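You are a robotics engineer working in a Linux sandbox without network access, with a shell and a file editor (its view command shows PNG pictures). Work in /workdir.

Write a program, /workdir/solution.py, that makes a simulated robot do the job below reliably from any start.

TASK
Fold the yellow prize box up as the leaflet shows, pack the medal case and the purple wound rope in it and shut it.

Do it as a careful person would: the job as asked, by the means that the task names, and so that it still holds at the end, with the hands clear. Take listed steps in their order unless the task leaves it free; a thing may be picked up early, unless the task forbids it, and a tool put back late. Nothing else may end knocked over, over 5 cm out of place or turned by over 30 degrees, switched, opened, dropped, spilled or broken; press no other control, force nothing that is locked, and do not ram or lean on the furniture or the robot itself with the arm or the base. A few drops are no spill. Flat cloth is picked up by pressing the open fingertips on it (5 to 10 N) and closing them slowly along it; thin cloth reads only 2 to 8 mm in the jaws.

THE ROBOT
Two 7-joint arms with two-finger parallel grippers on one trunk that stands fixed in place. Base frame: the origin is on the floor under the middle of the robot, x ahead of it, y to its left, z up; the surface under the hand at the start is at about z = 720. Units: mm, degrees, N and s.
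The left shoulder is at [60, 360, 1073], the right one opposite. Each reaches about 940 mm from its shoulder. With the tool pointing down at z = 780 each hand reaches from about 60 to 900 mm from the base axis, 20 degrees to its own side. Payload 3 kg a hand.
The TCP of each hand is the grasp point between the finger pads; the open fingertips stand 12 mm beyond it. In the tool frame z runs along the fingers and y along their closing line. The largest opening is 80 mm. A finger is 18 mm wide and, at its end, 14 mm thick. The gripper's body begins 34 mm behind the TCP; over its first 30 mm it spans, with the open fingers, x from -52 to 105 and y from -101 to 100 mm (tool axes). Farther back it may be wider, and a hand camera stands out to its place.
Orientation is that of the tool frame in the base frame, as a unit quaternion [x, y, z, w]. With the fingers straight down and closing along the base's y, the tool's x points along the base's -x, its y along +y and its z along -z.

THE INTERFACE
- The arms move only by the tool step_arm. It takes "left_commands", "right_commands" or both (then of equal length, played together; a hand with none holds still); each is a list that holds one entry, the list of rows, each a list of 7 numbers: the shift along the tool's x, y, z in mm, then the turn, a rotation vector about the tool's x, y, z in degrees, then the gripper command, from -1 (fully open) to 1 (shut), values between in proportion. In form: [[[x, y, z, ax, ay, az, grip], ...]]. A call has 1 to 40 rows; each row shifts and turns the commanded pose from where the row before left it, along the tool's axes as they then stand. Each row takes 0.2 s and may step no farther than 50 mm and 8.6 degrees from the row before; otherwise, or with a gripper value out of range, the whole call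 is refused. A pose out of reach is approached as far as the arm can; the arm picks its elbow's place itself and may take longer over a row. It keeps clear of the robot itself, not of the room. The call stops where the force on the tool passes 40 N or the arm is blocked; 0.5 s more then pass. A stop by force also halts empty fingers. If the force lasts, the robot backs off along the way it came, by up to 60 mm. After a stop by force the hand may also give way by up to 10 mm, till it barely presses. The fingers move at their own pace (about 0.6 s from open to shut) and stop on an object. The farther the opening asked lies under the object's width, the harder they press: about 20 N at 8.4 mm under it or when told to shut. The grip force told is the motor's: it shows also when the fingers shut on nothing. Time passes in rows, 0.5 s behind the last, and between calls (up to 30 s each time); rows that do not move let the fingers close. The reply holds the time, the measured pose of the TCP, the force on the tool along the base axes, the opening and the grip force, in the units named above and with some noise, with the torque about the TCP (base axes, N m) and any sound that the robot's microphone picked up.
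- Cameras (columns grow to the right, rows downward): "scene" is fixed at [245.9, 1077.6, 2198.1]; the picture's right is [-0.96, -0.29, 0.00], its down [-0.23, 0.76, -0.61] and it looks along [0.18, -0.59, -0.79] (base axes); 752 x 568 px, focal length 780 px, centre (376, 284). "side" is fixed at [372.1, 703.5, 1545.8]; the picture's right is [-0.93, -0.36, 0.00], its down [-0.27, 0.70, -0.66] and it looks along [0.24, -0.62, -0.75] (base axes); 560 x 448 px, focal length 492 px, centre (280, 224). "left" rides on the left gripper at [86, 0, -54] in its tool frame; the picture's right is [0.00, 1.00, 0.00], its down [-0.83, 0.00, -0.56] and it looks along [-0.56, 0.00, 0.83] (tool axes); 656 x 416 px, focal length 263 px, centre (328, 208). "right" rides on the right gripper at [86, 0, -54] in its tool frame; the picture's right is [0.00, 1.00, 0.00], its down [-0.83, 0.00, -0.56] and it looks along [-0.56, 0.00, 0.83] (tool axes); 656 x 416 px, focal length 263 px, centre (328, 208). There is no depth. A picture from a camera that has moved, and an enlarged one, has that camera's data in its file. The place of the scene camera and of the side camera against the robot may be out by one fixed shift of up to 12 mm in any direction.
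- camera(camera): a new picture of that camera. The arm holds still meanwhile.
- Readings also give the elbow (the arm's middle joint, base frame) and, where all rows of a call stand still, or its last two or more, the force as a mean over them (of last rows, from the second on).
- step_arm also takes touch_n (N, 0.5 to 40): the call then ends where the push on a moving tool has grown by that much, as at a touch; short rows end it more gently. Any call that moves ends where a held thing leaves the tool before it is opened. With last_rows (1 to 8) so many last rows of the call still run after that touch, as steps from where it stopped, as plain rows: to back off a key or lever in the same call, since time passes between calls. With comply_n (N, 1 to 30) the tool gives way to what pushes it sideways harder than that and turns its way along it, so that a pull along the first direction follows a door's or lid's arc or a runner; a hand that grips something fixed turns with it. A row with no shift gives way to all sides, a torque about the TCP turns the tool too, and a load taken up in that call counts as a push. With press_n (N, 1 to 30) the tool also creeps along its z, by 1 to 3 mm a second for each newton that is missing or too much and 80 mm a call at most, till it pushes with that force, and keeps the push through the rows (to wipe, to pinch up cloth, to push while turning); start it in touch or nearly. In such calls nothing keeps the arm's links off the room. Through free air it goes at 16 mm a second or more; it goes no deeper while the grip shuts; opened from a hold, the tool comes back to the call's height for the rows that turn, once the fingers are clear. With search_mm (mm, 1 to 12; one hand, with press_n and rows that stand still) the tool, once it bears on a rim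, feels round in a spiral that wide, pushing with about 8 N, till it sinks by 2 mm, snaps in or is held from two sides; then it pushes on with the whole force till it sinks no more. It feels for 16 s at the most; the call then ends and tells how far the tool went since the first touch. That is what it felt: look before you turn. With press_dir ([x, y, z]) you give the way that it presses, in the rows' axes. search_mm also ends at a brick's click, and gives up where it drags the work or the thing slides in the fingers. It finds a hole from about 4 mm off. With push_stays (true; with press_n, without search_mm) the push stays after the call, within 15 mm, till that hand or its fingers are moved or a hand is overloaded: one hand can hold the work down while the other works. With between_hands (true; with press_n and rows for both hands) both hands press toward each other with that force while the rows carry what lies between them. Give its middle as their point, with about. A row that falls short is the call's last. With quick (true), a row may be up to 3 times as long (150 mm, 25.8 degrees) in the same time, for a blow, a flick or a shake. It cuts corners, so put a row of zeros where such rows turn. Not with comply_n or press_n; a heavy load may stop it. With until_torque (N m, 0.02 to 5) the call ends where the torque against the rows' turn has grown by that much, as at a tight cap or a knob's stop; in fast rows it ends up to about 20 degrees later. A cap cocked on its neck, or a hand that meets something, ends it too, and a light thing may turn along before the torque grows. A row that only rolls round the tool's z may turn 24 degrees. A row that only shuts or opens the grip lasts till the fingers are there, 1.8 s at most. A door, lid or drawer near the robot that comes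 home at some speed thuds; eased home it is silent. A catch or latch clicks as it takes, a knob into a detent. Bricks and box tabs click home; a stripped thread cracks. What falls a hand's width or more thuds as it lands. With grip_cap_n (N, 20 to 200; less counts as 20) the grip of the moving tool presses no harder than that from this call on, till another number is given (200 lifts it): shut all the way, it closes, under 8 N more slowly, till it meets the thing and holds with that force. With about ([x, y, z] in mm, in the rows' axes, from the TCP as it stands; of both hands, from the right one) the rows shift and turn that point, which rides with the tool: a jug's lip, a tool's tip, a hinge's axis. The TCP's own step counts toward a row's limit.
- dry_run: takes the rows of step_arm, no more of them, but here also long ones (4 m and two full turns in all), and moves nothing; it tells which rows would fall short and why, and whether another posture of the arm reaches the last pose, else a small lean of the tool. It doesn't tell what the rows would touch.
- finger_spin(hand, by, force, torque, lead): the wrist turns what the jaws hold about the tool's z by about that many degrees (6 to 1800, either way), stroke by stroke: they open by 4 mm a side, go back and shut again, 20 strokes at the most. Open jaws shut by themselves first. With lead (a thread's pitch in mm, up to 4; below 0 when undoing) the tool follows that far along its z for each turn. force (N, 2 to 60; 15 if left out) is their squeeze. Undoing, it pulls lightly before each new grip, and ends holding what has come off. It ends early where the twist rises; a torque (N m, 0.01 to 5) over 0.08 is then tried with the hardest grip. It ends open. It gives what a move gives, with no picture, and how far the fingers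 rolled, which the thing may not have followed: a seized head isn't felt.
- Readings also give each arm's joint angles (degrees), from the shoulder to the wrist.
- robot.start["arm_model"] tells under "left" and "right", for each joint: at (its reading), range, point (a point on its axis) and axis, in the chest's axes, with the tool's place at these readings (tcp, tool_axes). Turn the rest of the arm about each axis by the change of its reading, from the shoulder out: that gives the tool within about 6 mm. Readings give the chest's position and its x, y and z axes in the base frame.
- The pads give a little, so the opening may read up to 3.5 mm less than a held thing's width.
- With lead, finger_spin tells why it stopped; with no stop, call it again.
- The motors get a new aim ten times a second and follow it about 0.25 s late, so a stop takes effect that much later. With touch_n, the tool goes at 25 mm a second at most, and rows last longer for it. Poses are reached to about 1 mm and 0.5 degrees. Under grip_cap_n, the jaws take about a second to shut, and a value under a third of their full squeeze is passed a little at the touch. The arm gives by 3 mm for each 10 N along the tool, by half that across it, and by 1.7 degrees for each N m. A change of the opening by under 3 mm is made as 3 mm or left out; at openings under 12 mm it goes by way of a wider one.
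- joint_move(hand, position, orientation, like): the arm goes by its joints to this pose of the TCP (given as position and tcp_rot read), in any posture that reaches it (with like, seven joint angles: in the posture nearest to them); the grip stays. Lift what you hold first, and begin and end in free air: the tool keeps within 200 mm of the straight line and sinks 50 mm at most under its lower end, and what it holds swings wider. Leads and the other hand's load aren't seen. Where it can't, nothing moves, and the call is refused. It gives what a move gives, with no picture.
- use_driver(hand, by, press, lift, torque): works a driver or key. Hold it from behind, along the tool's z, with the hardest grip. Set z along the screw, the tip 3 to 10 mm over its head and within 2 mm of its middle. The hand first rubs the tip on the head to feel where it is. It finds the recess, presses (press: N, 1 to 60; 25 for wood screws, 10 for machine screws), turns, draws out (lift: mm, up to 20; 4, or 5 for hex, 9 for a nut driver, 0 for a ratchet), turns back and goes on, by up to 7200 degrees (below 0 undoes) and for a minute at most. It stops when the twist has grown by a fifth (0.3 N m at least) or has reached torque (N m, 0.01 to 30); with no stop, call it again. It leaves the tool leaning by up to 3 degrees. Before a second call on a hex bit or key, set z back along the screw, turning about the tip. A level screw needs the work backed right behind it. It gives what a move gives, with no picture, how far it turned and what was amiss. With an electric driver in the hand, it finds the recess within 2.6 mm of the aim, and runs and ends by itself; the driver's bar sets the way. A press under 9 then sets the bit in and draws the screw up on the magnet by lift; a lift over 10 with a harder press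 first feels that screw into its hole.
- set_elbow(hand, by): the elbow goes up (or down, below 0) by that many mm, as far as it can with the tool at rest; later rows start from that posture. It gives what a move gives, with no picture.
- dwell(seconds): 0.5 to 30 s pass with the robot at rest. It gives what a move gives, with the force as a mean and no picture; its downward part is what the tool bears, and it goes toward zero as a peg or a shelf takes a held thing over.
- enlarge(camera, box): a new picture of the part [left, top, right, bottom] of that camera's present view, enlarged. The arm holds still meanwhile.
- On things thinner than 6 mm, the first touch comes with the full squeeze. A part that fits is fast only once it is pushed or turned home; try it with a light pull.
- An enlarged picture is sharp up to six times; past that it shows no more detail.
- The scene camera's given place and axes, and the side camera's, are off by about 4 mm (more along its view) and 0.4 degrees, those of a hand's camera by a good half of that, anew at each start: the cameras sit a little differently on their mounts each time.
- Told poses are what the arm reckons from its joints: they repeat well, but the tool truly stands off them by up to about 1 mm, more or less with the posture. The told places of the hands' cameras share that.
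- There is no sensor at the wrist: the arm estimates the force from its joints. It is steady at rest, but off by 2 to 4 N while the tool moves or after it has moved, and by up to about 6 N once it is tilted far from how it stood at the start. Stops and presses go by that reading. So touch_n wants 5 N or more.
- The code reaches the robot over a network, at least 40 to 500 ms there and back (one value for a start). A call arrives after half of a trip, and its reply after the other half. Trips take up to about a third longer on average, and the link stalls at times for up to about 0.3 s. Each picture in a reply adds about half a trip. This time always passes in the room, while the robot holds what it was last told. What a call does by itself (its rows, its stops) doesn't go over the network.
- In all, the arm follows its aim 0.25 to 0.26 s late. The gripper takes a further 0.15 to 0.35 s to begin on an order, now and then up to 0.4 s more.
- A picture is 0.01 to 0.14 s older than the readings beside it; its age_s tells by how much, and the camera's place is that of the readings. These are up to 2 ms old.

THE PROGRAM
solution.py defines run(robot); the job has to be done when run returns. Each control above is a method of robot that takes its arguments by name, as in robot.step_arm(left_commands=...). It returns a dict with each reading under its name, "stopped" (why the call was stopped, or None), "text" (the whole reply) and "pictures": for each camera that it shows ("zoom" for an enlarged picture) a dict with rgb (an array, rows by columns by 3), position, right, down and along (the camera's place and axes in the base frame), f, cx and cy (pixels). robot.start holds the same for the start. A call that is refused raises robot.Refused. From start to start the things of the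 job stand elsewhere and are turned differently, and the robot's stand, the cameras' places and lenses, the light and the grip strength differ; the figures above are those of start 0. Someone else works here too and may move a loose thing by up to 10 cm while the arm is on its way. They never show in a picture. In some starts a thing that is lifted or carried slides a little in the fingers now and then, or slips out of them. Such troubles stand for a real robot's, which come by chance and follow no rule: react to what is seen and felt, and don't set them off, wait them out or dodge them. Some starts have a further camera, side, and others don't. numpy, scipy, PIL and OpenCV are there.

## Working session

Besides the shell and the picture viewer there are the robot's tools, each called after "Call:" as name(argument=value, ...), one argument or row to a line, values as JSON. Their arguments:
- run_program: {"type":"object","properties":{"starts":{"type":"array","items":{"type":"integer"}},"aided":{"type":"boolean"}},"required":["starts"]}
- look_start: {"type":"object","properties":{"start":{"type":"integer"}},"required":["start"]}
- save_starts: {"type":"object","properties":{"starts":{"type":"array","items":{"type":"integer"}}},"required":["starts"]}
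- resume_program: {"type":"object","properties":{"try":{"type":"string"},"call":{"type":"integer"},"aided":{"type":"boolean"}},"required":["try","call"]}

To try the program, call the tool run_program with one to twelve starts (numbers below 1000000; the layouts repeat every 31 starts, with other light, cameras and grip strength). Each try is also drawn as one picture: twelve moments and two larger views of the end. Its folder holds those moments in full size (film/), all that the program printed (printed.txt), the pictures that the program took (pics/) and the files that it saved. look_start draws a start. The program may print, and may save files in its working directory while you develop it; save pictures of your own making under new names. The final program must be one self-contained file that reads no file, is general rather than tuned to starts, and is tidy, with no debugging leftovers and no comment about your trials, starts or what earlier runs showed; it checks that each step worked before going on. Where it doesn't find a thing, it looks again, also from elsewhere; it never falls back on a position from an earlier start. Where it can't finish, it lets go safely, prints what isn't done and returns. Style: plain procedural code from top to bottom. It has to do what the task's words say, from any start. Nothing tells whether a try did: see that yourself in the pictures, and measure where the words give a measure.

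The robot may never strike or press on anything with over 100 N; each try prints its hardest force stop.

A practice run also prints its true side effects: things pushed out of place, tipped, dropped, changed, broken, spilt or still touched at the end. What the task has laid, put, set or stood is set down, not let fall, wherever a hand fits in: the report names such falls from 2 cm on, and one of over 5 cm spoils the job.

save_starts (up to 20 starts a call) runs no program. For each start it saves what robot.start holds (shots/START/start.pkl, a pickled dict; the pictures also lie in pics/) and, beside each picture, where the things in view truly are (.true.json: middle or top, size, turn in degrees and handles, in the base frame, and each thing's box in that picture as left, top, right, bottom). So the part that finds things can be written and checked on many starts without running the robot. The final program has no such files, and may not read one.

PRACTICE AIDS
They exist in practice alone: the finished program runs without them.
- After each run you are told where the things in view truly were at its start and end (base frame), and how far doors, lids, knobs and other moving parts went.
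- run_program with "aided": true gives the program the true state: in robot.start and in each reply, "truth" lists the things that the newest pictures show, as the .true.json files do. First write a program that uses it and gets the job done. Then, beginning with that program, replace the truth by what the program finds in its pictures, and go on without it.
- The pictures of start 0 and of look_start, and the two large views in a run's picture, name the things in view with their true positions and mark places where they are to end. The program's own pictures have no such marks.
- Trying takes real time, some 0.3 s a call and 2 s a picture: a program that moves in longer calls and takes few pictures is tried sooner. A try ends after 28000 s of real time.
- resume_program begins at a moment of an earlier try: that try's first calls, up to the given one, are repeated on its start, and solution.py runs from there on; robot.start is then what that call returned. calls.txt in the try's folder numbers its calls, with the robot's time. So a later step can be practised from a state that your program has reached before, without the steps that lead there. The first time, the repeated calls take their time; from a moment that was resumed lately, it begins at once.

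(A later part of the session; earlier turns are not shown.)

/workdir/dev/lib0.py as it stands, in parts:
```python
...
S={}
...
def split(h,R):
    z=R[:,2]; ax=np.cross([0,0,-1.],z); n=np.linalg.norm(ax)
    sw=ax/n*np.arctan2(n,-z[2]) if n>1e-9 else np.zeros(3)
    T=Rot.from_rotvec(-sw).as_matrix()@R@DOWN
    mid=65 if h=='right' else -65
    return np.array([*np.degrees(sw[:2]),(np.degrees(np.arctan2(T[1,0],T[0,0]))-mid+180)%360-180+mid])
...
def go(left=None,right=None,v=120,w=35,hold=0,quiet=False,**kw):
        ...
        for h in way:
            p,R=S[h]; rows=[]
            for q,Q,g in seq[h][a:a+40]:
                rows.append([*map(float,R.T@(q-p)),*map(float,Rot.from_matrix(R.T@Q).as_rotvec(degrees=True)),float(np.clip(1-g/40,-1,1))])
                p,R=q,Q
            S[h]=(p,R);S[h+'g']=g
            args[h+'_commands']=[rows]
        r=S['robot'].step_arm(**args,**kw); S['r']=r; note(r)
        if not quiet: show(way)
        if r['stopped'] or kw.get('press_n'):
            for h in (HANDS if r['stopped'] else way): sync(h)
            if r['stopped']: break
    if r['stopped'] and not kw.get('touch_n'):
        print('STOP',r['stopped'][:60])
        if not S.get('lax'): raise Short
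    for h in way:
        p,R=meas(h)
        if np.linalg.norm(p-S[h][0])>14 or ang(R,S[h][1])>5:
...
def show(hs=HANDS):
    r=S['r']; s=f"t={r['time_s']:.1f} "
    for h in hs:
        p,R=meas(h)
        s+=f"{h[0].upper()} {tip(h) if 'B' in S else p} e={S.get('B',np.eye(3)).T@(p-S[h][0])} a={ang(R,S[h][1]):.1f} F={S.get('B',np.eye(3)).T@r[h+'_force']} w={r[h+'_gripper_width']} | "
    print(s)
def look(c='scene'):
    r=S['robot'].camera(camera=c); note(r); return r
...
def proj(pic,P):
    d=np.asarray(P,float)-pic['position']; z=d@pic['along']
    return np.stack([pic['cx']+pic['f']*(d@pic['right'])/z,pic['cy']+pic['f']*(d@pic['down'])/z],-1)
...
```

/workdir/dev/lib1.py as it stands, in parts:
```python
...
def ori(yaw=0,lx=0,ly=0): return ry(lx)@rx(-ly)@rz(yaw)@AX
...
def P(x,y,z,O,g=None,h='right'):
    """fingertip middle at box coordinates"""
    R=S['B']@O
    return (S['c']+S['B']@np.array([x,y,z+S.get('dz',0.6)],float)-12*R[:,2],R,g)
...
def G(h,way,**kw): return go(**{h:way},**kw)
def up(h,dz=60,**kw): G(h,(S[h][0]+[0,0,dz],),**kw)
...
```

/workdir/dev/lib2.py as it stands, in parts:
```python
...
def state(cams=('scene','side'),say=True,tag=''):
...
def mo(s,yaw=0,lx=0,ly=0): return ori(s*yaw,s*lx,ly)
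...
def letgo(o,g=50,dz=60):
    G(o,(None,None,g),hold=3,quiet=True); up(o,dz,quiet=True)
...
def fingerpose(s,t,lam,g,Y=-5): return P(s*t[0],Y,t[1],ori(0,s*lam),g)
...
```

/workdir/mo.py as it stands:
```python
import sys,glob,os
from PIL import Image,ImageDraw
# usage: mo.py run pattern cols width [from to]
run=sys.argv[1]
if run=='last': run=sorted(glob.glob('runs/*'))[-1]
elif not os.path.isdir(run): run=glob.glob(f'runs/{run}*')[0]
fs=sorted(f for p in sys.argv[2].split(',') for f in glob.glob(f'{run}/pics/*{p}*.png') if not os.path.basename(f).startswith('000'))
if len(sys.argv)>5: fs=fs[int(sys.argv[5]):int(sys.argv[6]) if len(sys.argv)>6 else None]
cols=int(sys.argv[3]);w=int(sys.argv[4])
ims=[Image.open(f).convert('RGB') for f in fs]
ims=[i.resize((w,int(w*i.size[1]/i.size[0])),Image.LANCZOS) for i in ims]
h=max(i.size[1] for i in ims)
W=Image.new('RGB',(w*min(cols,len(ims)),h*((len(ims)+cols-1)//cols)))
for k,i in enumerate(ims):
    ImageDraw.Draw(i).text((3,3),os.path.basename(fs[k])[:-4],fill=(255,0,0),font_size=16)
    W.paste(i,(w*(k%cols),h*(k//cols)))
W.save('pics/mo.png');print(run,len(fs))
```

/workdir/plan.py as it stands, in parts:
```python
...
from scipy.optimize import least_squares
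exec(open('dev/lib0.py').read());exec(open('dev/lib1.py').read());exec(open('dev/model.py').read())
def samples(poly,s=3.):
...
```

Call:
resume_program(
  try="runs/054_start18",
  call=188,
  aided=true,
)

```text
start 18: the program ran to its end; ended at 405 s after 67 calls; force stops 0; side effects: prize box front is still touched; picture: runs/057_start18/film.png
truly, at the start (base frame, mm): yellow prize box middle [506.0, 49.0, 721.0], turned -82.0 degrees; medal case middle [592.0, -296.0, 728.0], turned 169.0 degrees; yellow prize box inside top [510.0, 50.0, 723.0], turned -82.0 degrees; purple wound rope middle [644.0, 465.0, 736.0], turned -83.0 degrees; yellow prize box right inner wall middle [534.0, -159.0, 721.0], turned to 0.0 degrees (shut 90.0, open 0.0); yellow prize box right wall top middle [529.0, -123.0, 721.0], turned to 0.0 degrees (shut 90.0, open 0.0); yellow prize box right outer wall middle [524.0, -86.0, 721.0], turned to -0.0 degrees (shut 90.0, open 0.0); yellow prize box right front ear middle [436.0, -86.0, 721.0], turned to -0.0 degrees (shut 90.0, open 0.0); yellow prize box right back ear middle [609.0, -63.0, 721.0], turned to 0.0 degrees (shut 90.0, open 0.0); yellow prize box left inner wall middle [479.0, 258.0, 721.0], turned to 0.0 degrees (shut 90.0, open 0.0); yellow prize box left wall top middle [484.0, 222.0, 721.0], turned to 0.0 degrees (shut 90.0, open 0.0); yellow prize box right lid wing middle [696.0, -43.0, 721.0], turned to 0.0 degrees (shut 90.0, open 0.0); yellow prize box left back ear middle [577.0, 184.0, 721.0], turned to 0.0 degrees (shut 90.0, open 0.0); yellow prize box left outer wall middle [488.0, 185.0, 721.0], turned to -0.0 degrees (shut 90.0, open 0.0); yellow prize box front wall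 middle [418.0, 38.0, 721.0], turned to 0.0 degrees (shut 90.0, open 0.0); yellow prize box left lid wing middle [666.0, 188.0, 721.0], turned to 0.0 degrees (shut 90.0, open 0.0)
truly, at the end (base frame, mm): yellow prize box middle [442.0, 21.0, 722.0], turned -87.0 degrees; medal case middle [592.0, -296.0, 728.0], turned 169.0 degrees; yellow prize box inside top [446.0, 22.0, 723.0], turned -87.0 degrees; purple wound rope middle [644.0, 465.0, 736.0], turned -83.0 degrees; yellow prize box right wall top middle [447.0, -79.0, 790.0], turned to 69.7 degrees (shut 90.0, open 0.0); yellow prize box front wall middle [384.0, 19.0, 755.0], turned to 85.9 degrees (shut 90.0, open 0.0); yellow prize box left front ear middle [404.0, 119.0, 755.0], turned to 92.2 degrees (shut 90.0, open 0.0); yellow prize box right inner wall middle [447.0, -74.0, 758.0], turned to 107.1 degrees (shut 90.0, open 0.0); yellow prize box right outer wall middle [447.0, -82.0, 755.0], turned to 89.7 degrees (shut 90.0, open 0.0); yellow prize box right front ear middle [414.0, -80.0, 755.0], turned to 89.5 degrees (shut 90.0, open 0.0); yellow prize box left outer wall middle [436.0, 158.0, 722.0], turned to 0.4 degrees (shut 90.0, open 0.0); yellow prize box right back ear middle [534.0, -73.0, 746.0], turned to 93.1 degrees (shut 90.0, open 0.0); yellow prize box left wall top middle [434.0, 195.0, 722.0], turned to -0.1 degrees (shut 90.0, open 0.0); yellow prize box left back ear middle [525.0, 124.0, 746.0], turned to 93.2 degrees (shut 90.0, open 0.0); yellow prize box back wall middle [531.0, 26.0, 722.0], turned to 0.0 degrees (shut 90.0, open 0.0); yellow prize box left inner wall middle [432.0, 231.0, 722.0], turned to -0.2 degrees (shut 90.0, open 0.0)
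truly, parts that move: yellow prize box right inner wall turns from 90 (shut) to 0 (open) degrees: 0 at the start, -0.3 to 110.6 on the way, 107.1 at the end; yellow prize box right wall top turns from 90 (shut) to 0 (open) degrees: 0 at the start, -0.2 to 98.3 on the way, 69.7 at the end; yellow prize box right outer wall turns from 90 (shut) to 0 (open) degrees: -0 at the start, -0 to 90.5 on the way, 89.7 at the end; yellow prize box right front ear turns from 90 (shut) to 0 (open) degrees: -0 at the start, -0 to 92.3 on the way, 89.5 at the end; yellow prize box right back ear turns from 90 (shut) to 0 (open) degrees: 0 at the start, 0 to 93.3 on the way, 93.1 at the end; yellow prize box left inner wall turns from 90 (shut) to 0 (open) degrees: 0 at the start, -0.3 to 0 on the way, -0.2 at the end; yellow prize box left wall top turns from 90 (shut) to 0 (open) degrees: 0 at the start, -0.2 to 0 on the way, -0.1 at the end; yellow prize box right lid wing turns from 90 (shut) to 0 (open) degrees: 0 at the start, 0 to 0 on the way, 0 at the end
R=5 outerR=86 topR=6
t=379.1 L [-45.3 -58.5  43.9] e=[-0.2  0.4 -0.1] a=0.4 F=[-3.7 -0.2 -1.6] w=2.9 | R [97.9 -5.  98. ] e=[-0.  -0.   0.6] a=0.2 F=[1.  0.4 0.5] w=49.9 | 
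 [50] t=379 box [442.3  22.1] -87.1 tilt 0 bearL=93 bearR=93 fearL=92 fearR=92 front=86 innerR=13 outerR=90 topR=35
t=381.1 L [-45.  -58.2  43.9] e=[ 0.   0.6 -0.1] a=0.3 F=[-1.4 -0.4  0.9] w=2.9 | R [87.9 -5.1 77.1] e=[-0.  -0.1  0.9] a=0.4 F=[-0.1  0.3  1.4] w=50.2 | 
 [90] t=381 box [442.1  21.5] -87.3 tilt 0 bearL=93 bearR=93 fearL=92 fearR=90 front=86 innerR=12 outerR=89 topR=73
t=383.1 L [-45.5 -58.2  43.9] e=[ 0.   0.5 -0.1] a=0.3 F=[-2.7 -0.8  1. ] w=2.9 | R [90.3 -5.1 51.2] e=[-0.1 -0.1  1.2] a=0.1 F=[ 0.8 -0.1  2.3] w=49.9 | 
 [50] t=383 box [441.7  21.3] -87.4 tilt 0 bearL=93 bearR=93 fearL=92 fearR=90 front=86 innerR=23 outerR=88 topR=98
t=385.1 L [-45.1 -58.   43.9] e=[ 0.3  0.5 -0.1] a=0.3 F=[-0.2 -0.3 -1.3] w=2.9 | R [93.5 -5.4 26.5] e=[ 0.2 -0.4  0.5] a=0.3 F=[-1.8 -0.   0.2] w=50.2 | 
 [26] t=385 box [441.6  21. ] -87.6 tilt 0 bearL=93 bearR=93 fearL=92 fearR=90 front=86 innerR=49 outerR=89 topR=98
t=388.2 L [-45.4 -58.   43.9] e=[ 0.3  0.5 -0.1] a=0.2 F=[-1.4 -1.7  2.5] w=2.9 | R [86.6 -6.1 26.2] e=[-0.4 -1.   0.2] a=0.2 F=[-1.   0.8  1. ] w=40.3 | 
 [40] t=388 box [441.7  21. ] -87.5 tilt 0 bearL=93 bearR=93 fearL=92 fearR=89 front=86 innerR=48 outerR=89 topR=98
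t=391.4 L [-45.2 -58.1  43.9] e=[ 0.5  0.4 -0.1] a=0.3 F=[-0.2 -0.3 -0.8] w=2.9 | R [91.4 -5.3 25.7] e=[-0.6 -0.3 -0.3] a=0.3 F=[-2.3 -0.3  0.7] w=30.2 | 
 [30] t=391 box [441.6  21. ] -87.6 tilt 0 bearL=93 bearR=93 fearL=92 fearR=89 front=86 innerR=58 outerR=89 topR=98
t=394.4 L [-44.  -57.8  44.1] e=[1.6 0.6 0. ] a=0.6 F=[ 3.2 -0.4 -1.1] w=2.9 | R [95.5 -5.9 26.6] e=[-1.5 -0.9  0.6] a=0.3 F=[-5.4 -1.6  1.3] w=22.1 | 
 [20] t=394 box [441.7  19.3] -87.9 tilt 0 bearL=93 bearR=93 fearL=92 fearR=89 front=86 innerR=71 outerR=89 topR=92
t=397.3 L [-45.  -58.2  43.9] e=[ 2.   0.5 -0.1] a=0.5 F=[ 5.8 -0.5 -1.5] w=2.9 | R [97.1 -5.5 27.6] e=[-2.8 -0.5  1.6] a=0.6 F=[-6.6 -2.1  1.3] w=15.6 | 
 [14] t=397 box [441.8  18.9] -88.1 tilt 0 bearL=93 bearR=93 fearL=92 fearR=89 front=86 innerR=95 outerR=89 topR=76
t=399.7 R [98.4 -4.5 28.1] e=[-1.4  0.5  2.1] a=0.4 F=[-5.2 -0.9  3.4] w=8.8 | 
[]
 [shut] t=400 box [442.   20.2] -87.8 tilt 0 bearL=93 bearR=93 fearL=92 fearR=90 front=86 innerR=111 outerR=90 topR=70
 [] t=404 box [442.1  21.4] -87.3 tilt 0 bearL=93 bearR=93 fearL=92 fearR=90 front=86 innerR=107 outerR=90 topR=70
```

```bash
cd /workdir; head -14 runs/057_start18/printed.txt | cut -c1-220; sed -n 188,260p runs/057_start18/calls.txt | grep -v camera | tr '\n' ';'; python3 mo.py last side 4 480 2 18
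```

```text
 [] t=338 box [439.6  19.8] -89.3 tilt 0 bearL=93 bearR=93 fearL=92 fearR=90 front=86
pinch 2.9
 [raised] t=348 box [441.3  20. ] -88.5 tilt 8 bearL=93 bearR=93 fearL=92 fearR=90 front=78
{'right inner wall': [445.0, -190.0, 762.0], 'left inner wall': [434.0, 230.0, 762.0]}
 [lowered] t=352 box [440.8  20.9] -88.3 tilt 0 bearL=93 bearR=93 fearL=92 fearR=90 front=86 innerR=4 outerR=8 topR=4
 [25] t=354 box [440.8  20.9] -88.2 tilt 0 bearL=93 bearR=93 fearL=92 fearR=90 front=86 innerR=8 outerL=1 outerR=17 topR=9
 [45] t=357 box [441.   21.1] -88.0 tilt 0 bearL=93 bearR=93 fearL=92 fearR=90 front=86 innerR=9 outerL=1 outerR=36 topR=10
 [62] t=360 box [441.3  21.1] -87.9 tilt 0 bearL=93 bearR=93 fearL=92 fearR=90 front=86 innerR=8 outerL=1 outerR=56 topR=8
 [peeled] t=366 box [440.9  21. ] -88.2 tilt 0 bearL=93 bearR=93 fearL=92 fearR=90 front=86 innerR=1 outerL=1 outerR=25 topR=1
pinch 2.9
 [up] t=377 box [442.4  22. ] -87.1 tilt 0 bearL=93 bearR=93 fearL=92 fearR=90 front=86 innerR=5 outerR=86 topR=6
t=379.1 L [-45.3 -58.5  43.9] e=[-0.2  0.4 -0.1] a=0.4 F=[-3.7 -0.2 -1.6] w=2.9 | R [97.9 -5.  98. ] e=[-0.  -0.   0.6] a=0.2 F=[1.  0.4 0.5] w=49.9 | 
 [50] t=379 box [442.3  22.1] -87.1 tilt 0 bearL=93 bearR=93 fearL=92 fearR=92 front=86 innerR=13 outerR=90 topR=35
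t=381.1 L [-45.  -58.2  43.9] e=[ 0.   0.6 -0.1] a=0.3 F=[-1.4 -0.4  0.9] w=2.9 | R [87.9 -5.1 77.1] e=[-0.  -0.1  0.9] a=0.4 F=[-0.1  0.3  1.4] w=50.2 | 
191 340.8 s step_arm;192 342.2 s step_arm;193 345.7 s step_arm;194 347.6 s step_arm;197 349.6 s step_arm;198 351.9 s step_arm;201 354.1 s step_arm;204 356.9 s step_arm;207 359.5 s step_arm;210 362.6 s step_arm;211 364.5 s step_arm;212 365.8 s step_arm;215 367.9 s step_arm;216 371.2 s step_arm;217 373.1 s step_arm;218 376.8 s step_arm;221 379.1 s step_arm;224 381.1 s step_arm;227 383.1 s step_arm;230 385.1 s step_arm;233 386.6 s step_arm;234 388.2 s step_arm;237 389.6 s step_arm;238 391.4 s step_arm;241 392.7 s step_arm;242 394.4 s step_arm;245 395.8 s step_arm;246 397.3 s step_arm;249 399.7 s step_arm;252 402.9 s step_arm;253 404.2 s step_arm;runs/057_start18 16
```

View /workdir/pics/mo.png

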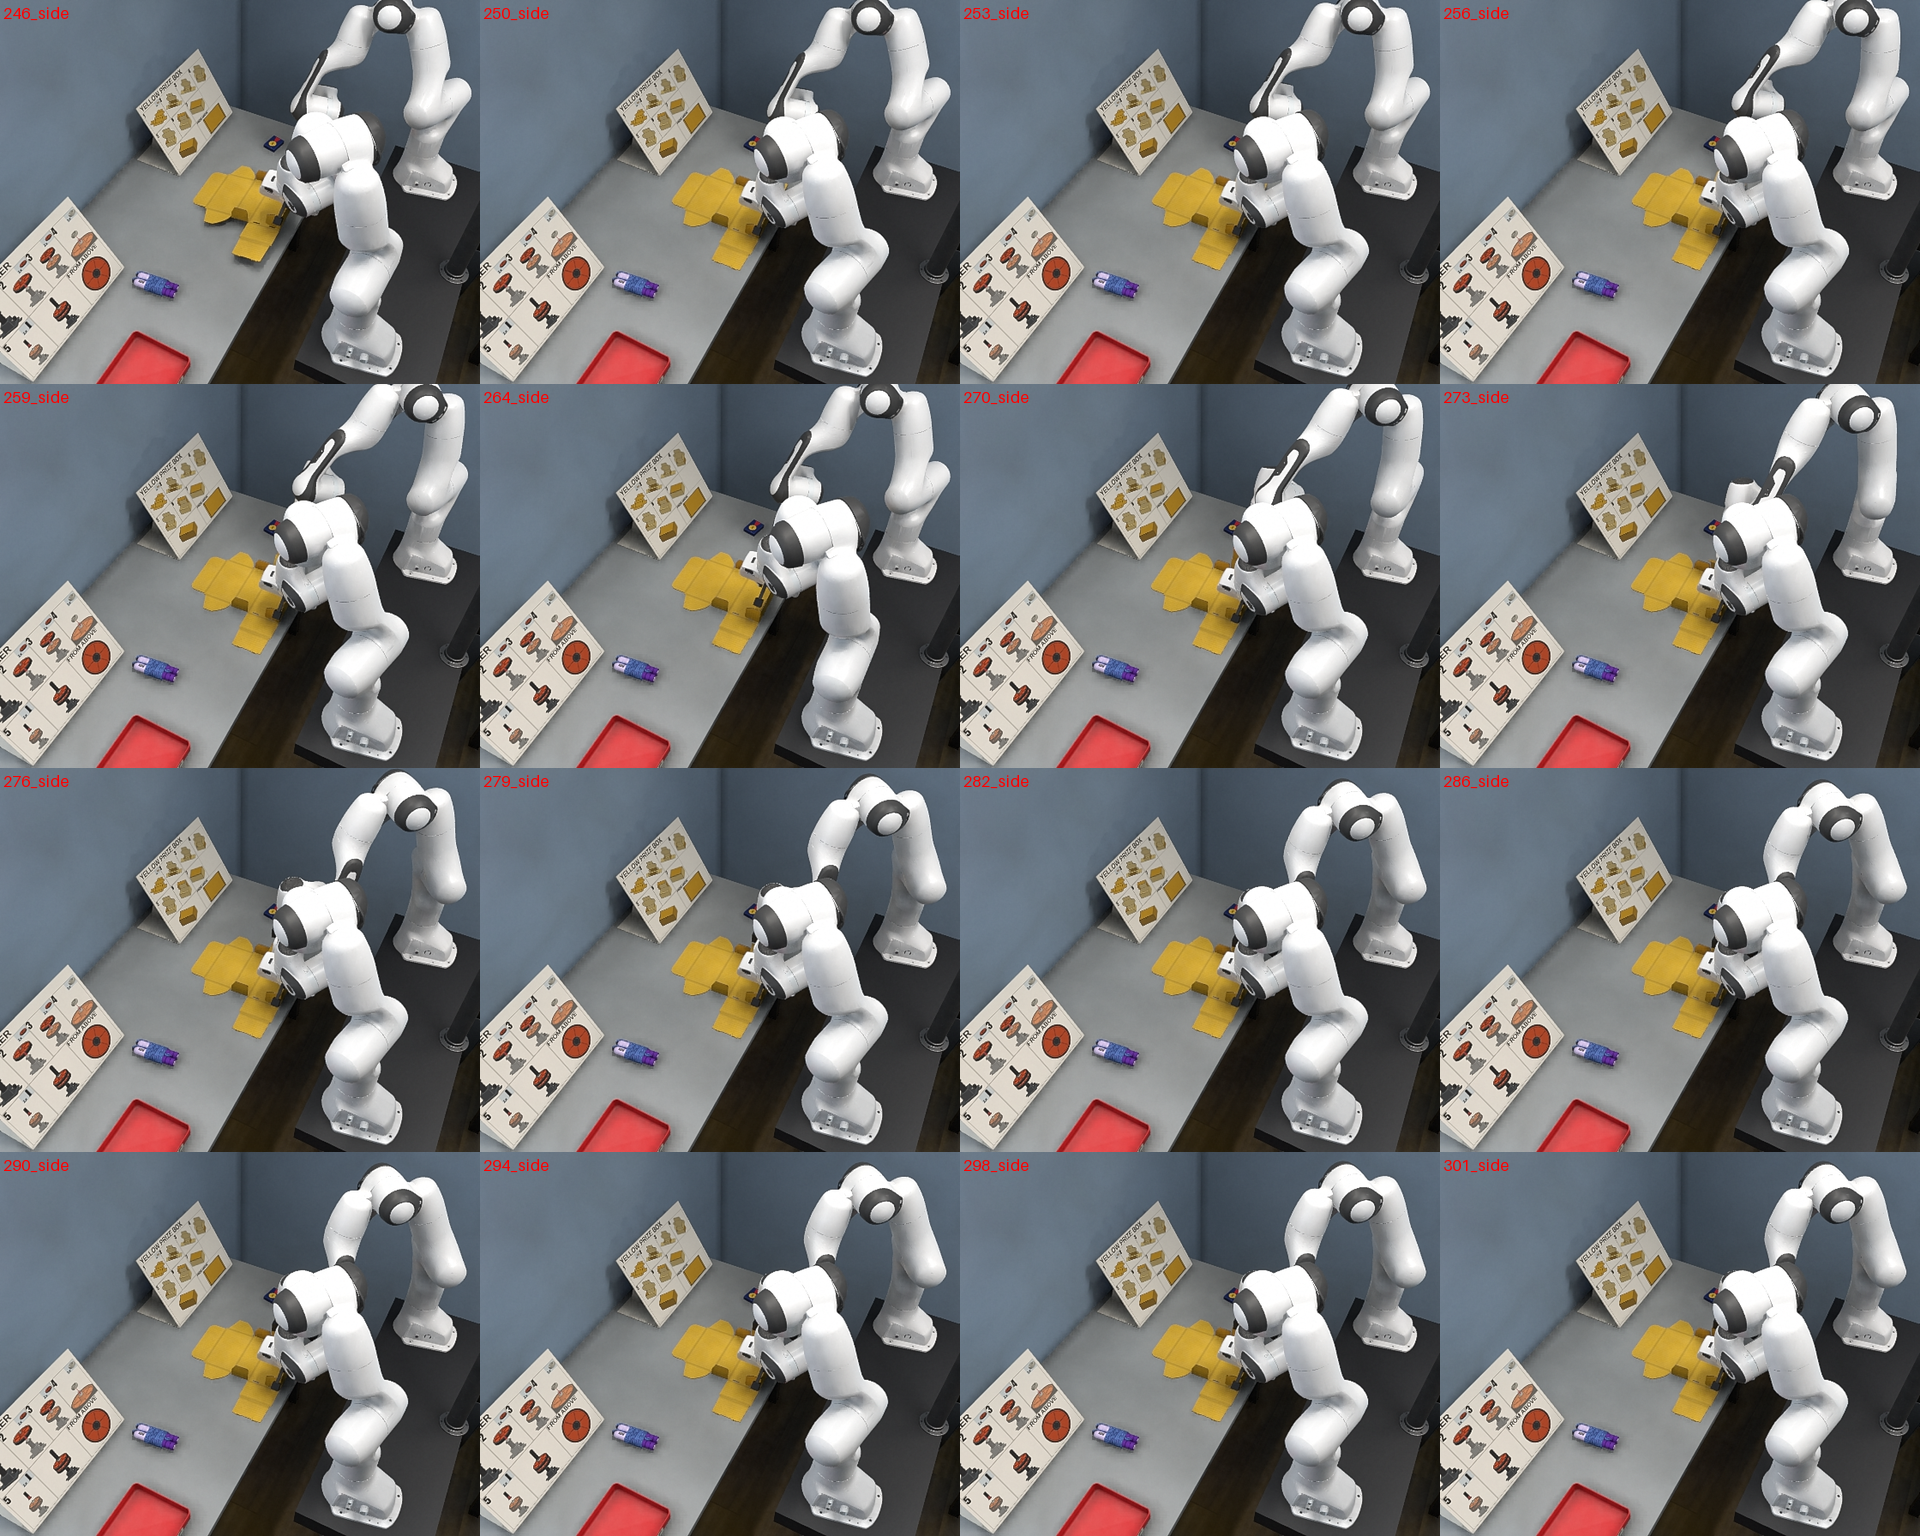

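```bash
cd /workdir; python3 - <<'E'
s=open('dev/lib0.py').read()
s=s.replace("        if not quiet: show(way)\n","        for l in r['text'].split('\\n'):\n            if not l.startswith(('left','right','time_s','chest','stops so')) and l.strip(): print('   >>',l[:150])\n        if not quiet: show(way)\n")
open('dev/lib0.py','w').write(s)
E
cat > dev/e23.py <<'E'
def job(robot):
    state(); S['check']=0; h='right'; s=1
    for g in (20,14):
        G(h,fingerpose(s,(107-g/2,26),0,None),v=30,quiet=True)
        r=G(h,(None,None,g),hold=2,quiet=True); show(); state(tag=g)
    r=G(h,fingerpose(s,(99.8,26),0,0),hold=5,grip_cap_n=200); print(list(r)); state(tag='shut')
    G(h,(None,None,22),hold=3); state(tag='open')
    for z in (24,22,20,18):
        G(h,fingerpose(s,(99.8,z),0,22),v=10,hold=2); state(tag=z)
    up(h,70); state()
    G(h,P(45,-10,110,ori(0,0,0),80),quiet=True); look('right'); 
    G(h,P(25,-10,90,ori(-90,-10,0),80),quiet=True) if 0 else None
    r=robot.enlarge(camera='right',box=[330,60,560,260])
E
./m dev/e23.py
```

```text
(no output)
```

Call:
resume_program(
  try="runs/057_start18",
  call=238,
  aided=true,
)

```text
start 18: the program ran to its end; ended at 415 s after 34 calls; force stops 0; side effects: prize box front is still touched; picture: runs/058_start18/film.png
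truly, at the start (base frame, mm): yellow prize box middle [506.0, 49.0, 721.0], turned -82.0 degrees; medal case middle [592.0, -296.0, 728.0], turned 169.0 degrees; yellow prize box inside top [510.0, 50.0, 723.0], turned -82.0 degrees; purple wound rope middle [644.0, 465.0, 736.0], turned -83.0 degrees; yellow prize box right inner wall middle [534.0, -159.0, 721.0], turned to 0.0 degrees (shut 90.0, open 0.0); yellow prize box right wall top middle [529.0, -123.0, 721.0], turned to 0.0 degrees (shut 90.0, open 0.0); yellow prize box right outer wall middle [524.0, -86.0, 721.0], turned to -0.0 degrees (shut 90.0, open 0.0); yellow prize box right front ear middle [436.0, -86.0, 721.0], turned to -0.0 degrees (shut 90.0, open 0.0); yellow prize box right back ear middle [609.0, -63.0, 721.0], turned to 0.0 degrees (shut 90.0, open 0.0); yellow prize box left inner wall middle [479.0, 258.0, 721.0], turned to 0.0 degrees (shut 90.0, open 0.0); yellow prize box left wall top middle [484.0, 222.0, 721.0], turned to 0.0 degrees (shut 90.0, open 0.0); yellow prize box right lid wing middle [696.0, -43.0, 721.0], turned to 0.0 degrees (shut 90.0, open 0.0); yellow prize box left back ear middle [577.0, 184.0, 721.0], turned to 0.0 degrees (shut 90.0, open 0.0); yellow prize box left outer wall middle [488.0, 185.0, 721.0], turned to -0.0 degrees (shut 90.0, open 0.0); yellow prize box front wall middle [418.0, 38.0, 721.0], turned to 0.0 degrees (shut 90.0, open 0.0); yellow prize box left lid wing middle [666.0, 188.0, 721.0], turned to 0.0 degrees (shut 90.0, open 0.0)
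truly, at the end (base frame, mm): yellow prize box middle [445.0, 22.0, 726.0], turned -86.0 degrees; medal case middle [592.0, -296.0, 728.0], turned 169.0 degrees; yellow prize box inside top [449.0, 23.0, 728.0], turned -86.0 degrees; purple wound rope middle [644.0, 465.0, 736.0], turned -83.0 degrees; yellow prize box front wall middle [386.0, 20.0, 759.0], turned to 85.2 degrees (shut 90.0, open 0.0); yellow prize box left front ear middle [404.0, 121.0, 756.0], turned to 92.1 degrees (shut 90.0, open 0.0); yellow prize box right inner wall middle [452.0, -86.0, 798.0], turned to 61.1 degrees (shut 90.0, open 0.0); yellow prize box right front ear middle [417.0, -79.0, 765.0], turned to 87.9 degrees (shut 90.0, open 0.0); yellow prize box right wall top middle [454.0, -119.0, 788.0], turned to 54.2 degrees (shut 90.0, open 0.0); yellow prize box right outer wall middle [453.0, -100.0, 758.0], turned to 51.0 degrees (shut 90.0, open 0.0); yellow prize box left outer wall middle [436.0, 159.0, 721.0], turned to 2.7 degrees (shut 90.0, open 0.0); yellow prize box right back ear middle [538.0, -69.0, 756.0], turned to 93.1 degrees (shut 90.0, open 0.0); yellow prize box left wall top middle [433.0, 196.0, 722.0], turned to 0.1 degrees (shut 90.0, open 0.0); yellow prize box left back ear middle [525.0, 128.0, 746.0], turned to 93.1 degrees (shut 90.0, open 0.0); yellow prize box back wall middle [534.0, 28.0, 726.0], turned to 0.0 degrees (shut 90.0, open 0.0); yellow prize box left inner wall middle [431.0, 232.0, 722.0], turned to -0.0 degrees (shut 90.0, open 0.0)
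truly, parts that move: yellow prize box right inner wall turns from 90 (shut) to 0 (open) degrees: 0 at the start, -0.3 to 111.4 on the way, 61.1 at the end; yellow prize box right wall top turns from 90 (shut) to 0 (open) degrees: 0 at the start, -0.2 to 98.3 on the way, 54.2 at the end; yellow prize box right outer wall turns from 90 (shut) to 0 (open) degrees: -0 at the start, -0 to 90.5 on the way, 51 at the end; yellow prize box right front ear turns from 90 (shut) to 0 (open) degrees: -0 at the start, -0 to 92.3 on the way, 87.9 at the end; yellow prize box right back ear turns from 90 (shut) to 0 (open) degrees: 0 at the start, 0 to 93.3 on the way, 93.1 at the end; yellow prize box left inner wall turns from 90 (shut) to 0 (open) degrees: 0 at the start, -0.3 to 0 on the way, -0 at the end; yellow prize box left wall top turns from 90 (shut) to 0 (open) degrees: 0 at the start, -0.2 to 0.1 on the way, 0.1 at the end; yellow prize box right lid wing turns from 90 (shut) to 0 (open) degrees: 0 at the start, 0 to 0 on the way, 0 at the end
3 bearR=93 fearL=92 fearR=89 front=86 innerR=58 outerR=89 topR=98
t=394.4 L [-43.7 -57.6  44.2] e=[1.6 0.6 0.4] a=0.4 F=[ 4.8  0.6 -0.8] w=2.9 | R [95.9 -5.5 26.7] e=[-1.1 -0.5  0.7] a=0.3 F=[-6.7 -2.5  1.1] w=22.1 | 
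 [20] t=394 box [441.9  18.6] -88.0 tilt 0 bearL=93 bearR=93 fearL=92 fearR=89 front=86 innerR=71 outerL=1 outerR=89 topR=93
t=397.4 L [-44.9 -58.2  43.9] e=[2.4 0.5 0.2] a=0.5 F=[ 6.4  1.3 -1.5] w=2.9 | R [97.7 -5.1 27.9] e=[-2.2 -0.1  1.9] a=0.5 F=[-8.  -2.4  1.9] w=15.6 | 
 [14] t=397 box [441.9  18. ] -88.1 tilt 0 bearL=93 bearR=93 fearL=92 fearR=89 front=86 innerR=95 outerL=1 outerR=89 topR=76
t=399.8 R [98.5 -4.4 28.6] e=[-1.3  0.6  2.6] a=0.3 F=[-5.3 -0.7  4.2] w=8.8 | 
['stopped', 'text', 'time_s', 'left_position', 'left_tcp_rot', 'left_force', 'left_mean force', 'left_wrist_torque', 'left_gripper_width', 'left_grasp_force', 'left_joint angles', 'left_elbow', 'right_position', 'right_tcp_rot', 'right_force', 'right_mean force', 'right_wrist_torque', 'right_gripper_width', 'right_grasp_force', 'right_joint angles', 'right_elbow', "right joints allow a turn about the tool's z of", 'chest position', 'chest axes', 'stops so far', 'truth', 'pictures']
 [shut] t=400 box [441.9  19.2] -87.9 tilt 0 bearL=93 bearR=93 fearL=92 fearR=90 front=86 innerR=111 outerR=90 topR=69
t=403.2 R [98.6 -4.6 28.5] e=[-2.4  0.9  2.5] a=0.3 F=[-1.3  0.   1.6] w=21.8 | 
 [open] t=403 box [441.9  20.8] -87.6 tilt 0 bearL=93 bearR=93 fearL=92 fearR=89 front=86 innerR=98 outerR=89 topR=74
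t=405.2 R [100.   -4.9  25.3] e=[0.2 0.1 1.3] a=0.4 F=[-1.8  0.3  2.4] w=22.1 | 
 [24] t=405 box [441.7  20.3] -87.7 tilt 0 bearL=93 bearR=93 fearL=92 fearR=89 front=86 innerR=97 outerR=89 topR=74
t=407.1 R [99.5 -4.4 25.2] e=[-0.3  0.6  3.2] a=0.7 F=[-3.  -0.9  7.8] w=22.1 | 
 [22] t=407 box [441.8  20.3] -87.7 tilt 0 bearL=93 bearR=93 fearL=92 fearR=89 front=86 innerR=97 outerR=89 topR=74
t=409.1 R [99.5 -4.3 25.1] e=[-0.3  0.6  5.1] a=0.6 F=[-1.6 -2.9 12.7] w=22.1 | 
 [20] t=409 box [441.8  20.3] -87.7 tilt 0 bearL=93 bearR=93 fearL=92 fearR=89 front=86 innerR=97 outerR=89 topR=75
t=410.8 R [99.4 -4.2 25. ] e=[-0.4  0.7  7. ] a=0.6 F=[-2.2 -2.4 14.6] w=22.1 | 
 [18] t=411 box [441.8  20.3] -87.7 tilt 0 bearL=93 bearR=93 fearL=92 fearR=89 front=86 innerR=97 outerR=89 topR=75
t=412.6 R [100.7  -4.9  87.6] e=[ 0.9  0.1 -0.4] a=0.6 F=[-0.4  0.2  0.2] w=21.8 | 
 [] t=413 box [441.8  21.2] -87.5 tilt 1 bearL=93 bearR=93 fearL=92 fearR=88 front=86 innerR=61 outerL=1 outerR=51 topR=54
```

```bash
cd /workdir; cat > dev/e23.py <<'E'
def peek(h,Q,mm):
    pic=look(h)['pictures'][h]; Pw=S['c']+S['B']@Q
    u,v=proj(pic,Pw); s=pic['f']*mm/np.linalg.norm(Pw-pic['position'])
    S['robot'].enlarge(camera=h,box=[int(max(0,u-s*1.5)),int(max(0,v-s)),int(min(656,u+s*1.5)),int(min(416,v+s))])
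def job(robot):
    state(); S['check']=0; h='right'; s=1
    G(h,(None,None,30),hold=3); state(tag='open')
    up(h,70); G(h,P(260,0,150,ori(0),30),quiet=True); state()
    letgo('left')
    G('left',[P(40,0,100,mo(1,-90,-15),80),P(80,0,80,mo(1,-90,-15),80)],quiet=True)
    peek('left',np.array([95,0,25]),50);peek('left',np.array([95,-28,3]),14)
    G('left',[P(60,-60,110,mo(1,-90,-15),80),P(100,-60,90,ori(0,0,-15),80)],quiet=True)
    peek('left',np.array([100,-55,40]),40)
    state()
E
./m dev/e23.py
```

```text
(no output)
```

Call:
resume_program(
  try="runs/057_start18",
  call=249,
  aided=true,
)

```text
start 18: the program ran to its end; ended at 419 s after 21 calls; force stops 0; side effects: none; picture: runs/059_start18/film.png
truly, at the start (base frame, mm): yellow prize box middle [506.0, 49.0, 721.0], turned -82.0 degrees; medal case middle [592.0, -296.0, 728.0], turned 169.0 degrees; yellow prize box inside top [510.0, 50.0, 723.0], turned -82.0 degrees; purple wound rope middle [644.0, 465.0, 736.0], turned -83.0 degrees; yellow prize box right inner wall middle [534.0, -159.0, 721.0], turned to 0.0 degrees (shut 90.0, open 0.0); yellow prize box right wall top middle [529.0, -123.0, 721.0], turned to 0.0 degrees (shut 90.0, open 0.0); yellow prize box right outer wall middle [524.0, -86.0, 721.0], turned to -0.0 degrees (shut 90.0, open 0.0); yellow prize box right front ear middle [436.0, -86.0, 721.0], turned to -0.0 degrees (shut 90.0, open 0.0); yellow prize box right back ear middle [609.0, -63.0, 721.0], turned to 0.0 degrees (shut 90.0, open 0.0); yellow prize box left inner wall middle [479.0, 258.0, 721.0], turned to 0.0 degrees (shut 90.0, open 0.0); yellow prize box left wall top middle [484.0, 222.0, 721.0], turned to 0.0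 degrees (shut 90.0, open 0.0); yellow prize box right lid wing middle [696.0, -43.0, 721.0], turned to 0.0 degrees (shut 90.0, open 0.0); yellow prize box left back ear middle [577.0, 184.0, 721.0], turned to 0.0 degrees (shut 90.0, open 0.0); yellow prize box left outer wall middle [488.0, 185.0, 721.0], turned to -0.0 degrees (shut 90.0, open 0.0); yellow prize box front wall middle [418.0, 38.0, 721.0], turned to 0.0 degrees (shut 90.0, open 0.0); yellow prize box left lid wing middle [666.0, 188.0, 721.0], turned to 0.0 degrees (shut 90.0, open 0.0)
truly, at the end (base frame, mm): yellow prize box middle [442.0, 22.0, 721.0], turned -87.0 degrees; medal case middle [592.0, -296.0, 728.0], turned 169.0 degrees; yellow prize box inside top [446.0, 22.0, 723.0], turned -87.0 degrees; purple wound rope middle [644.0, 465.0, 736.0], turned -83.0 degrees; yellow prize box right wall top middle [447.0, -79.0, 790.0], turned to 69.6 degrees (shut 90.0, open 0.0); yellow prize box right front ear middle [414.0, -80.0, 755.0], turned to 89.5 degrees (shut 90.0, open 0.0); yellow prize box right inner wall middle [447.0, -73.0, 758.0], turned to 106.9 degrees (shut 90.0, open 0.0); yellow prize box right outer wall middle [447.0, -82.0, 755.0], turned to 89.7 degrees (shut 90.0, open 0.0); yellow prize box front wall middle [384.0, 19.0, 755.0], turned to 85.9 degrees (shut 90.0, open 0.0); yellow prize box right back ear middle [534.0, -73.0, 746.0], turned to 93.1 degrees (shut 90.0, open 0.0); yellow prize box back wall middle [531.0, 26.0, 722.0], turned to 0.0 degrees (shut 90.0, open 0.0); yellow prize box left front ear middle [404.0, 119.0, 755.0], turned to 92.2 degrees (shut 90.0, open 0.0); yellow prize box right lid wing middle [624.0, -87.0, 722.0], turned to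 0.2 degrees (shut 90.0, open 0.0); yellow prize box left back ear middle [525.0, 124.0, 746.0], turned to 93.2 degrees (shut 90.0, open 0.0); yellow prize box left outer wall middle [436.0, 158.0, 722.0], turned to 0.4 degrees (shut 90.0, open 0.0); yellow prize box lid middle [618.0, 30.0, 722.0], turned to -0.0 degrees (shut 90.0, open 0.0)
truly, parts that move: yellow prize box right inner wall turns from 90 (shut) to 0 (open) degrees: 0 at the start, 0 to 110.6 on the way, 106.9 at the end; yellow prize box right wall top turns from 90 (shut) to 0 (open) degrees: 0 at the start, 0 to 98.1 on the way, 69.6 at the end; yellow prize box right outer wall turns from 90 (shut) to 0 (open) degrees: -0 at the start, -0 to 90 on the way, 89.7 at the end; yellow prize box right front ear turns from 90 (shut) to 0 (open) degrees: -0 at the start, -0 to 89.5 on the way, 89.5 at the end; yellow prize box right back ear turns from 90 (shut) to 0 (open) degrees: 0 at the start, 0 to 93.1 on the way, 93.1 at the end; yellow prize box left inner wall turns from 90 (shut) to 0 (open) degrees: 0 at the start, -0.2 to 0 on the way, -0.2 at the end; yellow prize box left wall top turns from 90 (shut) to 0 (open) degrees: 0 at the start, -0.1 to 0 on the way, -0.1 at the end; yellow prize box right lid wing turns from 90 (shut) to 0 (open) degrees: 0 at the start, 0 to 0.2 on the way, 0.2 at the end
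 [] t=400 box [442.   20.2] -87.8 tilt 0 bearL=93 bearR=93 fearL=92 fearR=90 front=86 innerR=111 outerR=90 topR=70
t=403.2 R [99.1 -5.3 28.1] e=[-0.5  0.1  0. ] a=0.0 F=[-0.2 -0.5  0.6] w=29.9 | 
 [open] t=403 box [442.1  21.4] -87.3 tilt 0 bearL=93 bearR=93 fearL=92 fearR=90 front=86 innerR=107 outerR=90 topR=70
t=404.9 R [102.2  -7.2  95.7] e=[ 1.5 -0.8 -2.4] a=0.5 F=[1.1 0.7 0.2] w=29.9 | 
 [] t=407 box [442.1  21.4] -87.3 tilt 0 bearL=93 bearR=93 fearL=92 fearR=90 front=86 innerR=107 outerR=90 topR=70
 [] t=418 box [442.1  21.5] -87.3 tilt 0 bearL=93 bearR=93 fearL=92 fearR=90 front=86 innerR=107 outerR=90 topR=70
```

```bash
cd /workdir; ls runs/059*/pics | tail -14; python3 mo.py last zoom 3 640
```

```text
318_zoom.json
318_zoom.png
319_left.json
319_left.png
320_zoom.json
320_zoom.png
322_left.json
322_left.png
323_zoom.json
323_zoom.png
324_scene.json
324_scene.png
325_side.json
325_side.png
runs/059_start18 3
```

View /workdir/pics/mo.png

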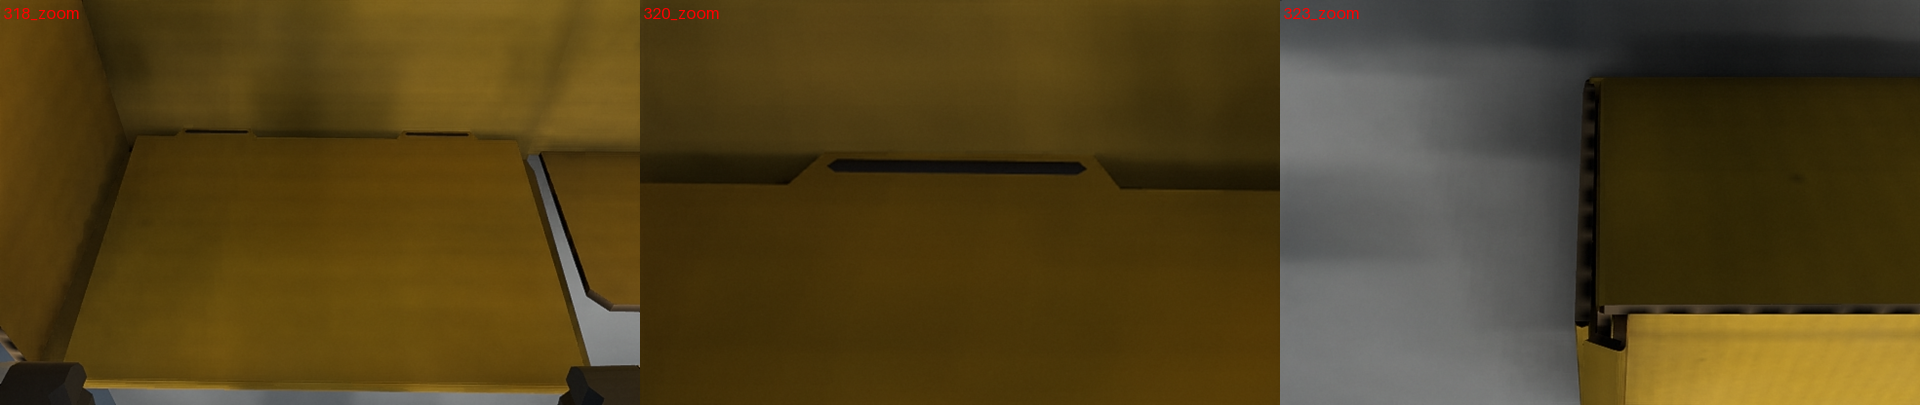

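```bash
cd /workdir; cat > dev/e23.py <<'E'
def job(robot):
    state(); S['check']=0; h='right'; s=1
    G(h,fingerpose(s,(99.8,26),0,None),v=30,quiet=True)
    G(h,(None,None,16),hold=2,quiet=True); show(); state(tag=16)
    G(h,fingerpose(s,(99.8,21),0,None),v=15,hold=2); state(tag='press')
    G(h,(None,None,0),hold=6,grip_cap_n=200); state(tag='shut')
    G(h,fingerpose(s,(99.8,19),0,None),v=15,hold=2); state(tag='press')
    G(h,(None,None,30),hold=3); state(tag='open')
    up(h,70); state()
E
./m dev/e23.py
```

```text
(no output)
```

Call:
resume_program(
  try="runs/057_start18",
  call=242,
  aided=true,
)

```text
start 18: the program ran to its end; ended at 411 s after 21 calls; force stops 0; side effects: prize box front is still touched; picture: runs/060_start18/film.png
truly, at the start (base frame, mm): yellow prize box middle [506.0, 49.0, 721.0], turned -82.0 degrees; medal case middle [592.0, -296.0, 728.0], turned 169.0 degrees; yellow prize box inside top [510.0, 50.0, 723.0], turned -82.0 degrees; purple wound rope middle [644.0, 465.0, 736.0], turned -83.0 degrees; yellow prize box right inner wall middle [534.0, -159.0, 721.0], turned to 0.0 degrees (shut 90.0, open 0.0); yellow prize box right wall top middle [529.0, -123.0, 721.0], turned to 0.0 degrees (shut 90.0, open 0.0); yellow prize box right outer wall middle [524.0, -86.0, 721.0], turned to -0.0 degrees (shut 90.0, open 0.0); yellow prize box right front ear middle [436.0, -86.0, 721.0], turned to -0.0 degrees (shut 90.0, open 0.0); yellow prize box right back ear middle [609.0, -63.0, 721.0], turned to 0.0 degrees (shut 90.0, open 0.0); yellow prize box left inner wall middle [479.0, 258.0, 721.0], turned to 0.0 degrees (shut 90.0, open 0.0); yellow prize box left wall top middle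 [484.0, 222.0, 721.0], turned to 0.0 degrees (shut 90.0, open 0.0); yellow prize box right lid wing middle [696.0, -43.0, 721.0], turned to 0.0 degrees (shut 90.0, open 0.0); yellow prize box left back ear middle [577.0, 184.0, 721.0], turned to 0.0 degrees (shut 90.0, open 0.0); yellow prize box left outer wall middle [488.0, 185.0, 721.0], turned to -0.0 degrees (shut 90.0, open 0.0); yellow prize box front wall middle [418.0, 38.0, 721.0], turned to 0.0 degrees (shut 90.0, open 0.0); yellow prize box left lid wing middle [666.0, 188.0, 721.0], turned to 0.0 degrees (shut 90.0, open 0.0)
truly, at the end (base frame, mm): yellow prize box middle [442.0, 21.0, 722.0], turned -87.0 degrees; medal case middle [592.0, -296.0, 728.0], turned 169.0 degrees; yellow prize box inside top [446.0, 21.0, 723.0], turned -87.0 degrees; purple wound rope middle [644.0, 465.0, 736.0], turned -83.0 degrees; yellow prize box right wall top middle [447.0, -79.0, 790.0], turned to 69.5 degrees (shut 90.0, open 0.0); yellow prize box front wall middle [384.0, 18.0, 755.0], turned to 85.8 degrees (shut 90.0, open 0.0); yellow prize box left front ear middle [404.0, 118.0, 755.0], turned to 92.1 degrees (shut 90.0, open 0.0); yellow prize box right inner wall middle [447.0, -75.0, 758.0], turned to 109.0 degrees (shut 90.0, open 0.0); yellow prize box right outer wall middle [447.0, -82.0, 755.0], turned to 89.8 degrees (shut 90.0, open 0.0); yellow prize box right front ear middle [414.0, -80.0, 755.0], turned to 89.5 degrees (shut 90.0, open 0.0); yellow prize box right back ear middle [534.0, -73.0, 746.0], turned to 93.1 degrees (shut 90.0, open 0.0); yellow prize box left outer wall middle [436.0, 158.0, 722.0], turned to 0.3 degrees (shut 90.0, open 0.0); yellow prize box left wall top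 middle [434.0, 195.0, 722.0], turned to -0.1 degrees (shut 90.0, open 0.0); yellow prize box left back ear middle [525.0, 124.0, 746.0], turned to 93.2 degrees (shut 90.0, open 0.0); yellow prize box back wall middle [531.0, 25.0, 722.0], turned to 0.1 degrees (shut 90.0, open 0.0); yellow prize box left inner wall middle [432.0, 231.0, 722.0], turned to -0.2 degrees (shut 90.0, open 0.0)
truly, parts that move: yellow prize box right inner wall turns from 90 (shut) to 0 (open) degrees: 0 at the start, 0 to 110 on the way, 109 at the end; yellow prize box right wall top turns from 90 (shut) to 0 (open) degrees: 0 at the start, 0 to 98.1 on the way, 69.5 at the end; yellow prize box right outer wall turns from 90 (shut) to 0 (open) degrees: -0 at the start, -0 to 89.9 on the way, 89.8 at the end; yellow prize box right front ear turns from 90 (shut) to 0 (open) degrees: -0 at the start, -0 to 89.5 on the way, 89.5 at the end; yellow prize box right back ear turns from 90 (shut) to 0 (open) degrees: 0 at the start, 0 to 93.1 on the way, 93.1 at the end; yellow prize box left inner wall turns from 90 (shut) to 0 (open) degrees: 0 at the start, -0.2 to 0 on the way, -0.2 at the end; yellow prize box left wall top turns from 90 (shut) to 0 (open) degrees: 0 at the start, -0.1 to 0 on the way, -0.1 at the end; yellow prize box right lid wing turns from 90 (shut) to 0 (open) degrees: 0 at the start, 0 to 0 on the way, 0 at the end
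 [] t=394 box [441.7  19.3] -87.9 tilt 0 bearL=93 bearR=93 fearL=92 fearR=89 front=86 innerR=71 outerR=89 topR=92
t=398.0 L [-44.2 -57.7  43.9] e=[1.2 0.5 0. ] a=0.4 F=[ 8.2  1.4 -1. ] w=2.9 | R [97.8 -5.2 27.7] e=[-1.9 -0.2  1.7] a=0.2 F=[-8.7 -2.3  3.8] w=16.9 | 
 [16] t=398 box [442.3  18. ] -88.2 tilt 0 bearL=93 bearR=93 fearL=92 fearR=89 front=86 innerR=91 outerR=89 topR=78
t=399.9 R [96.6 -4.9 27. ] e=[-3.1  0.1  6. ] a=0.3 F=[-8.1 -6.2 14.1] w=16.9 | 
 [press] t=400 box [442.2  17.9] -88.1 tilt 0 bearL=93 bearR=93 fearL=92 fearR=89 front=86 innerR=92 outerR=89 topR=78
t=403.1 R [98.7 -3.9 27. ] e=[-1.1  1.1  6. ] a=0.5 F=[-4.4 -4.7 14.4] w=8.8 | 
 [shut] t=403 box [442.7  19.2] -87.8 tilt 0 bearL=93 bearR=93 fearL=92 fearR=90 front=85 innerR=110 outerR=90 topR=70
t=404.9 R [99.8 -4.8 27. ] e=[-0.   0.1  8. ] a=0.5 F=[-2.  -7.2 19.3] w=8.8 | 
 [press] t=405 box [443.   19.2] -87.8 tilt 0 bearL=93 bearR=93 fearL=92 fearR=90 front=85 innerR=110 outerR=90 topR=70
t=408.3 R [99.4 -4.9 27. ] e=[-0.4  0.3  8. ] a=0.3 F=[1.1 0.9 0.2] w=29.9 | 
 [open] t=408 box [442.2  21.1] -87.3 tilt 0 bearL=93 bearR=93 fearL=92 fearR=90 front=86 innerR=109 outerR=90 topR=70
t=410.1 R [103.2  -5.5  88.2] e=[ 1.3 -0.1 -0.8] a=0.5 F=[ 0.6 -1.4  0.8] w=29.9 | 
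 [] t=410 box [442.1  21.1] -87.3 tilt 0 bearL=93 bearR=93 fearL=92 fearR=90 front=86 innerR=109 outerR=90 topR=70
```

```bash
cd /workdir; tail -8 runs/060_start18/calls.txt | tr '\n' ';'; cat > dev/e23.py <<'E'
def job(robot):
    state(); S['check']=0; h='right'; s=1
    G(h,P(99,-5,90,ori(0),0),hold=3,quiet=True)
    for z in (73,70,68,66,64):
        G(h,P(99,-5,z,ori(0),0),v=15,hold=2); state(tag=z); print([S['A'][k+'R'] for k in('outer','top','inner')])
    up(h,30); state()
E
./m dev/e23.py
```

```text
256 405.0 s camera;257 405.3 s camera;258 408.3 s step_arm;259 408.5 s camera;260 408.8 s camera;261 410.1 s step_arm;262 410.3 s camera;263 410.5 s camera;
```

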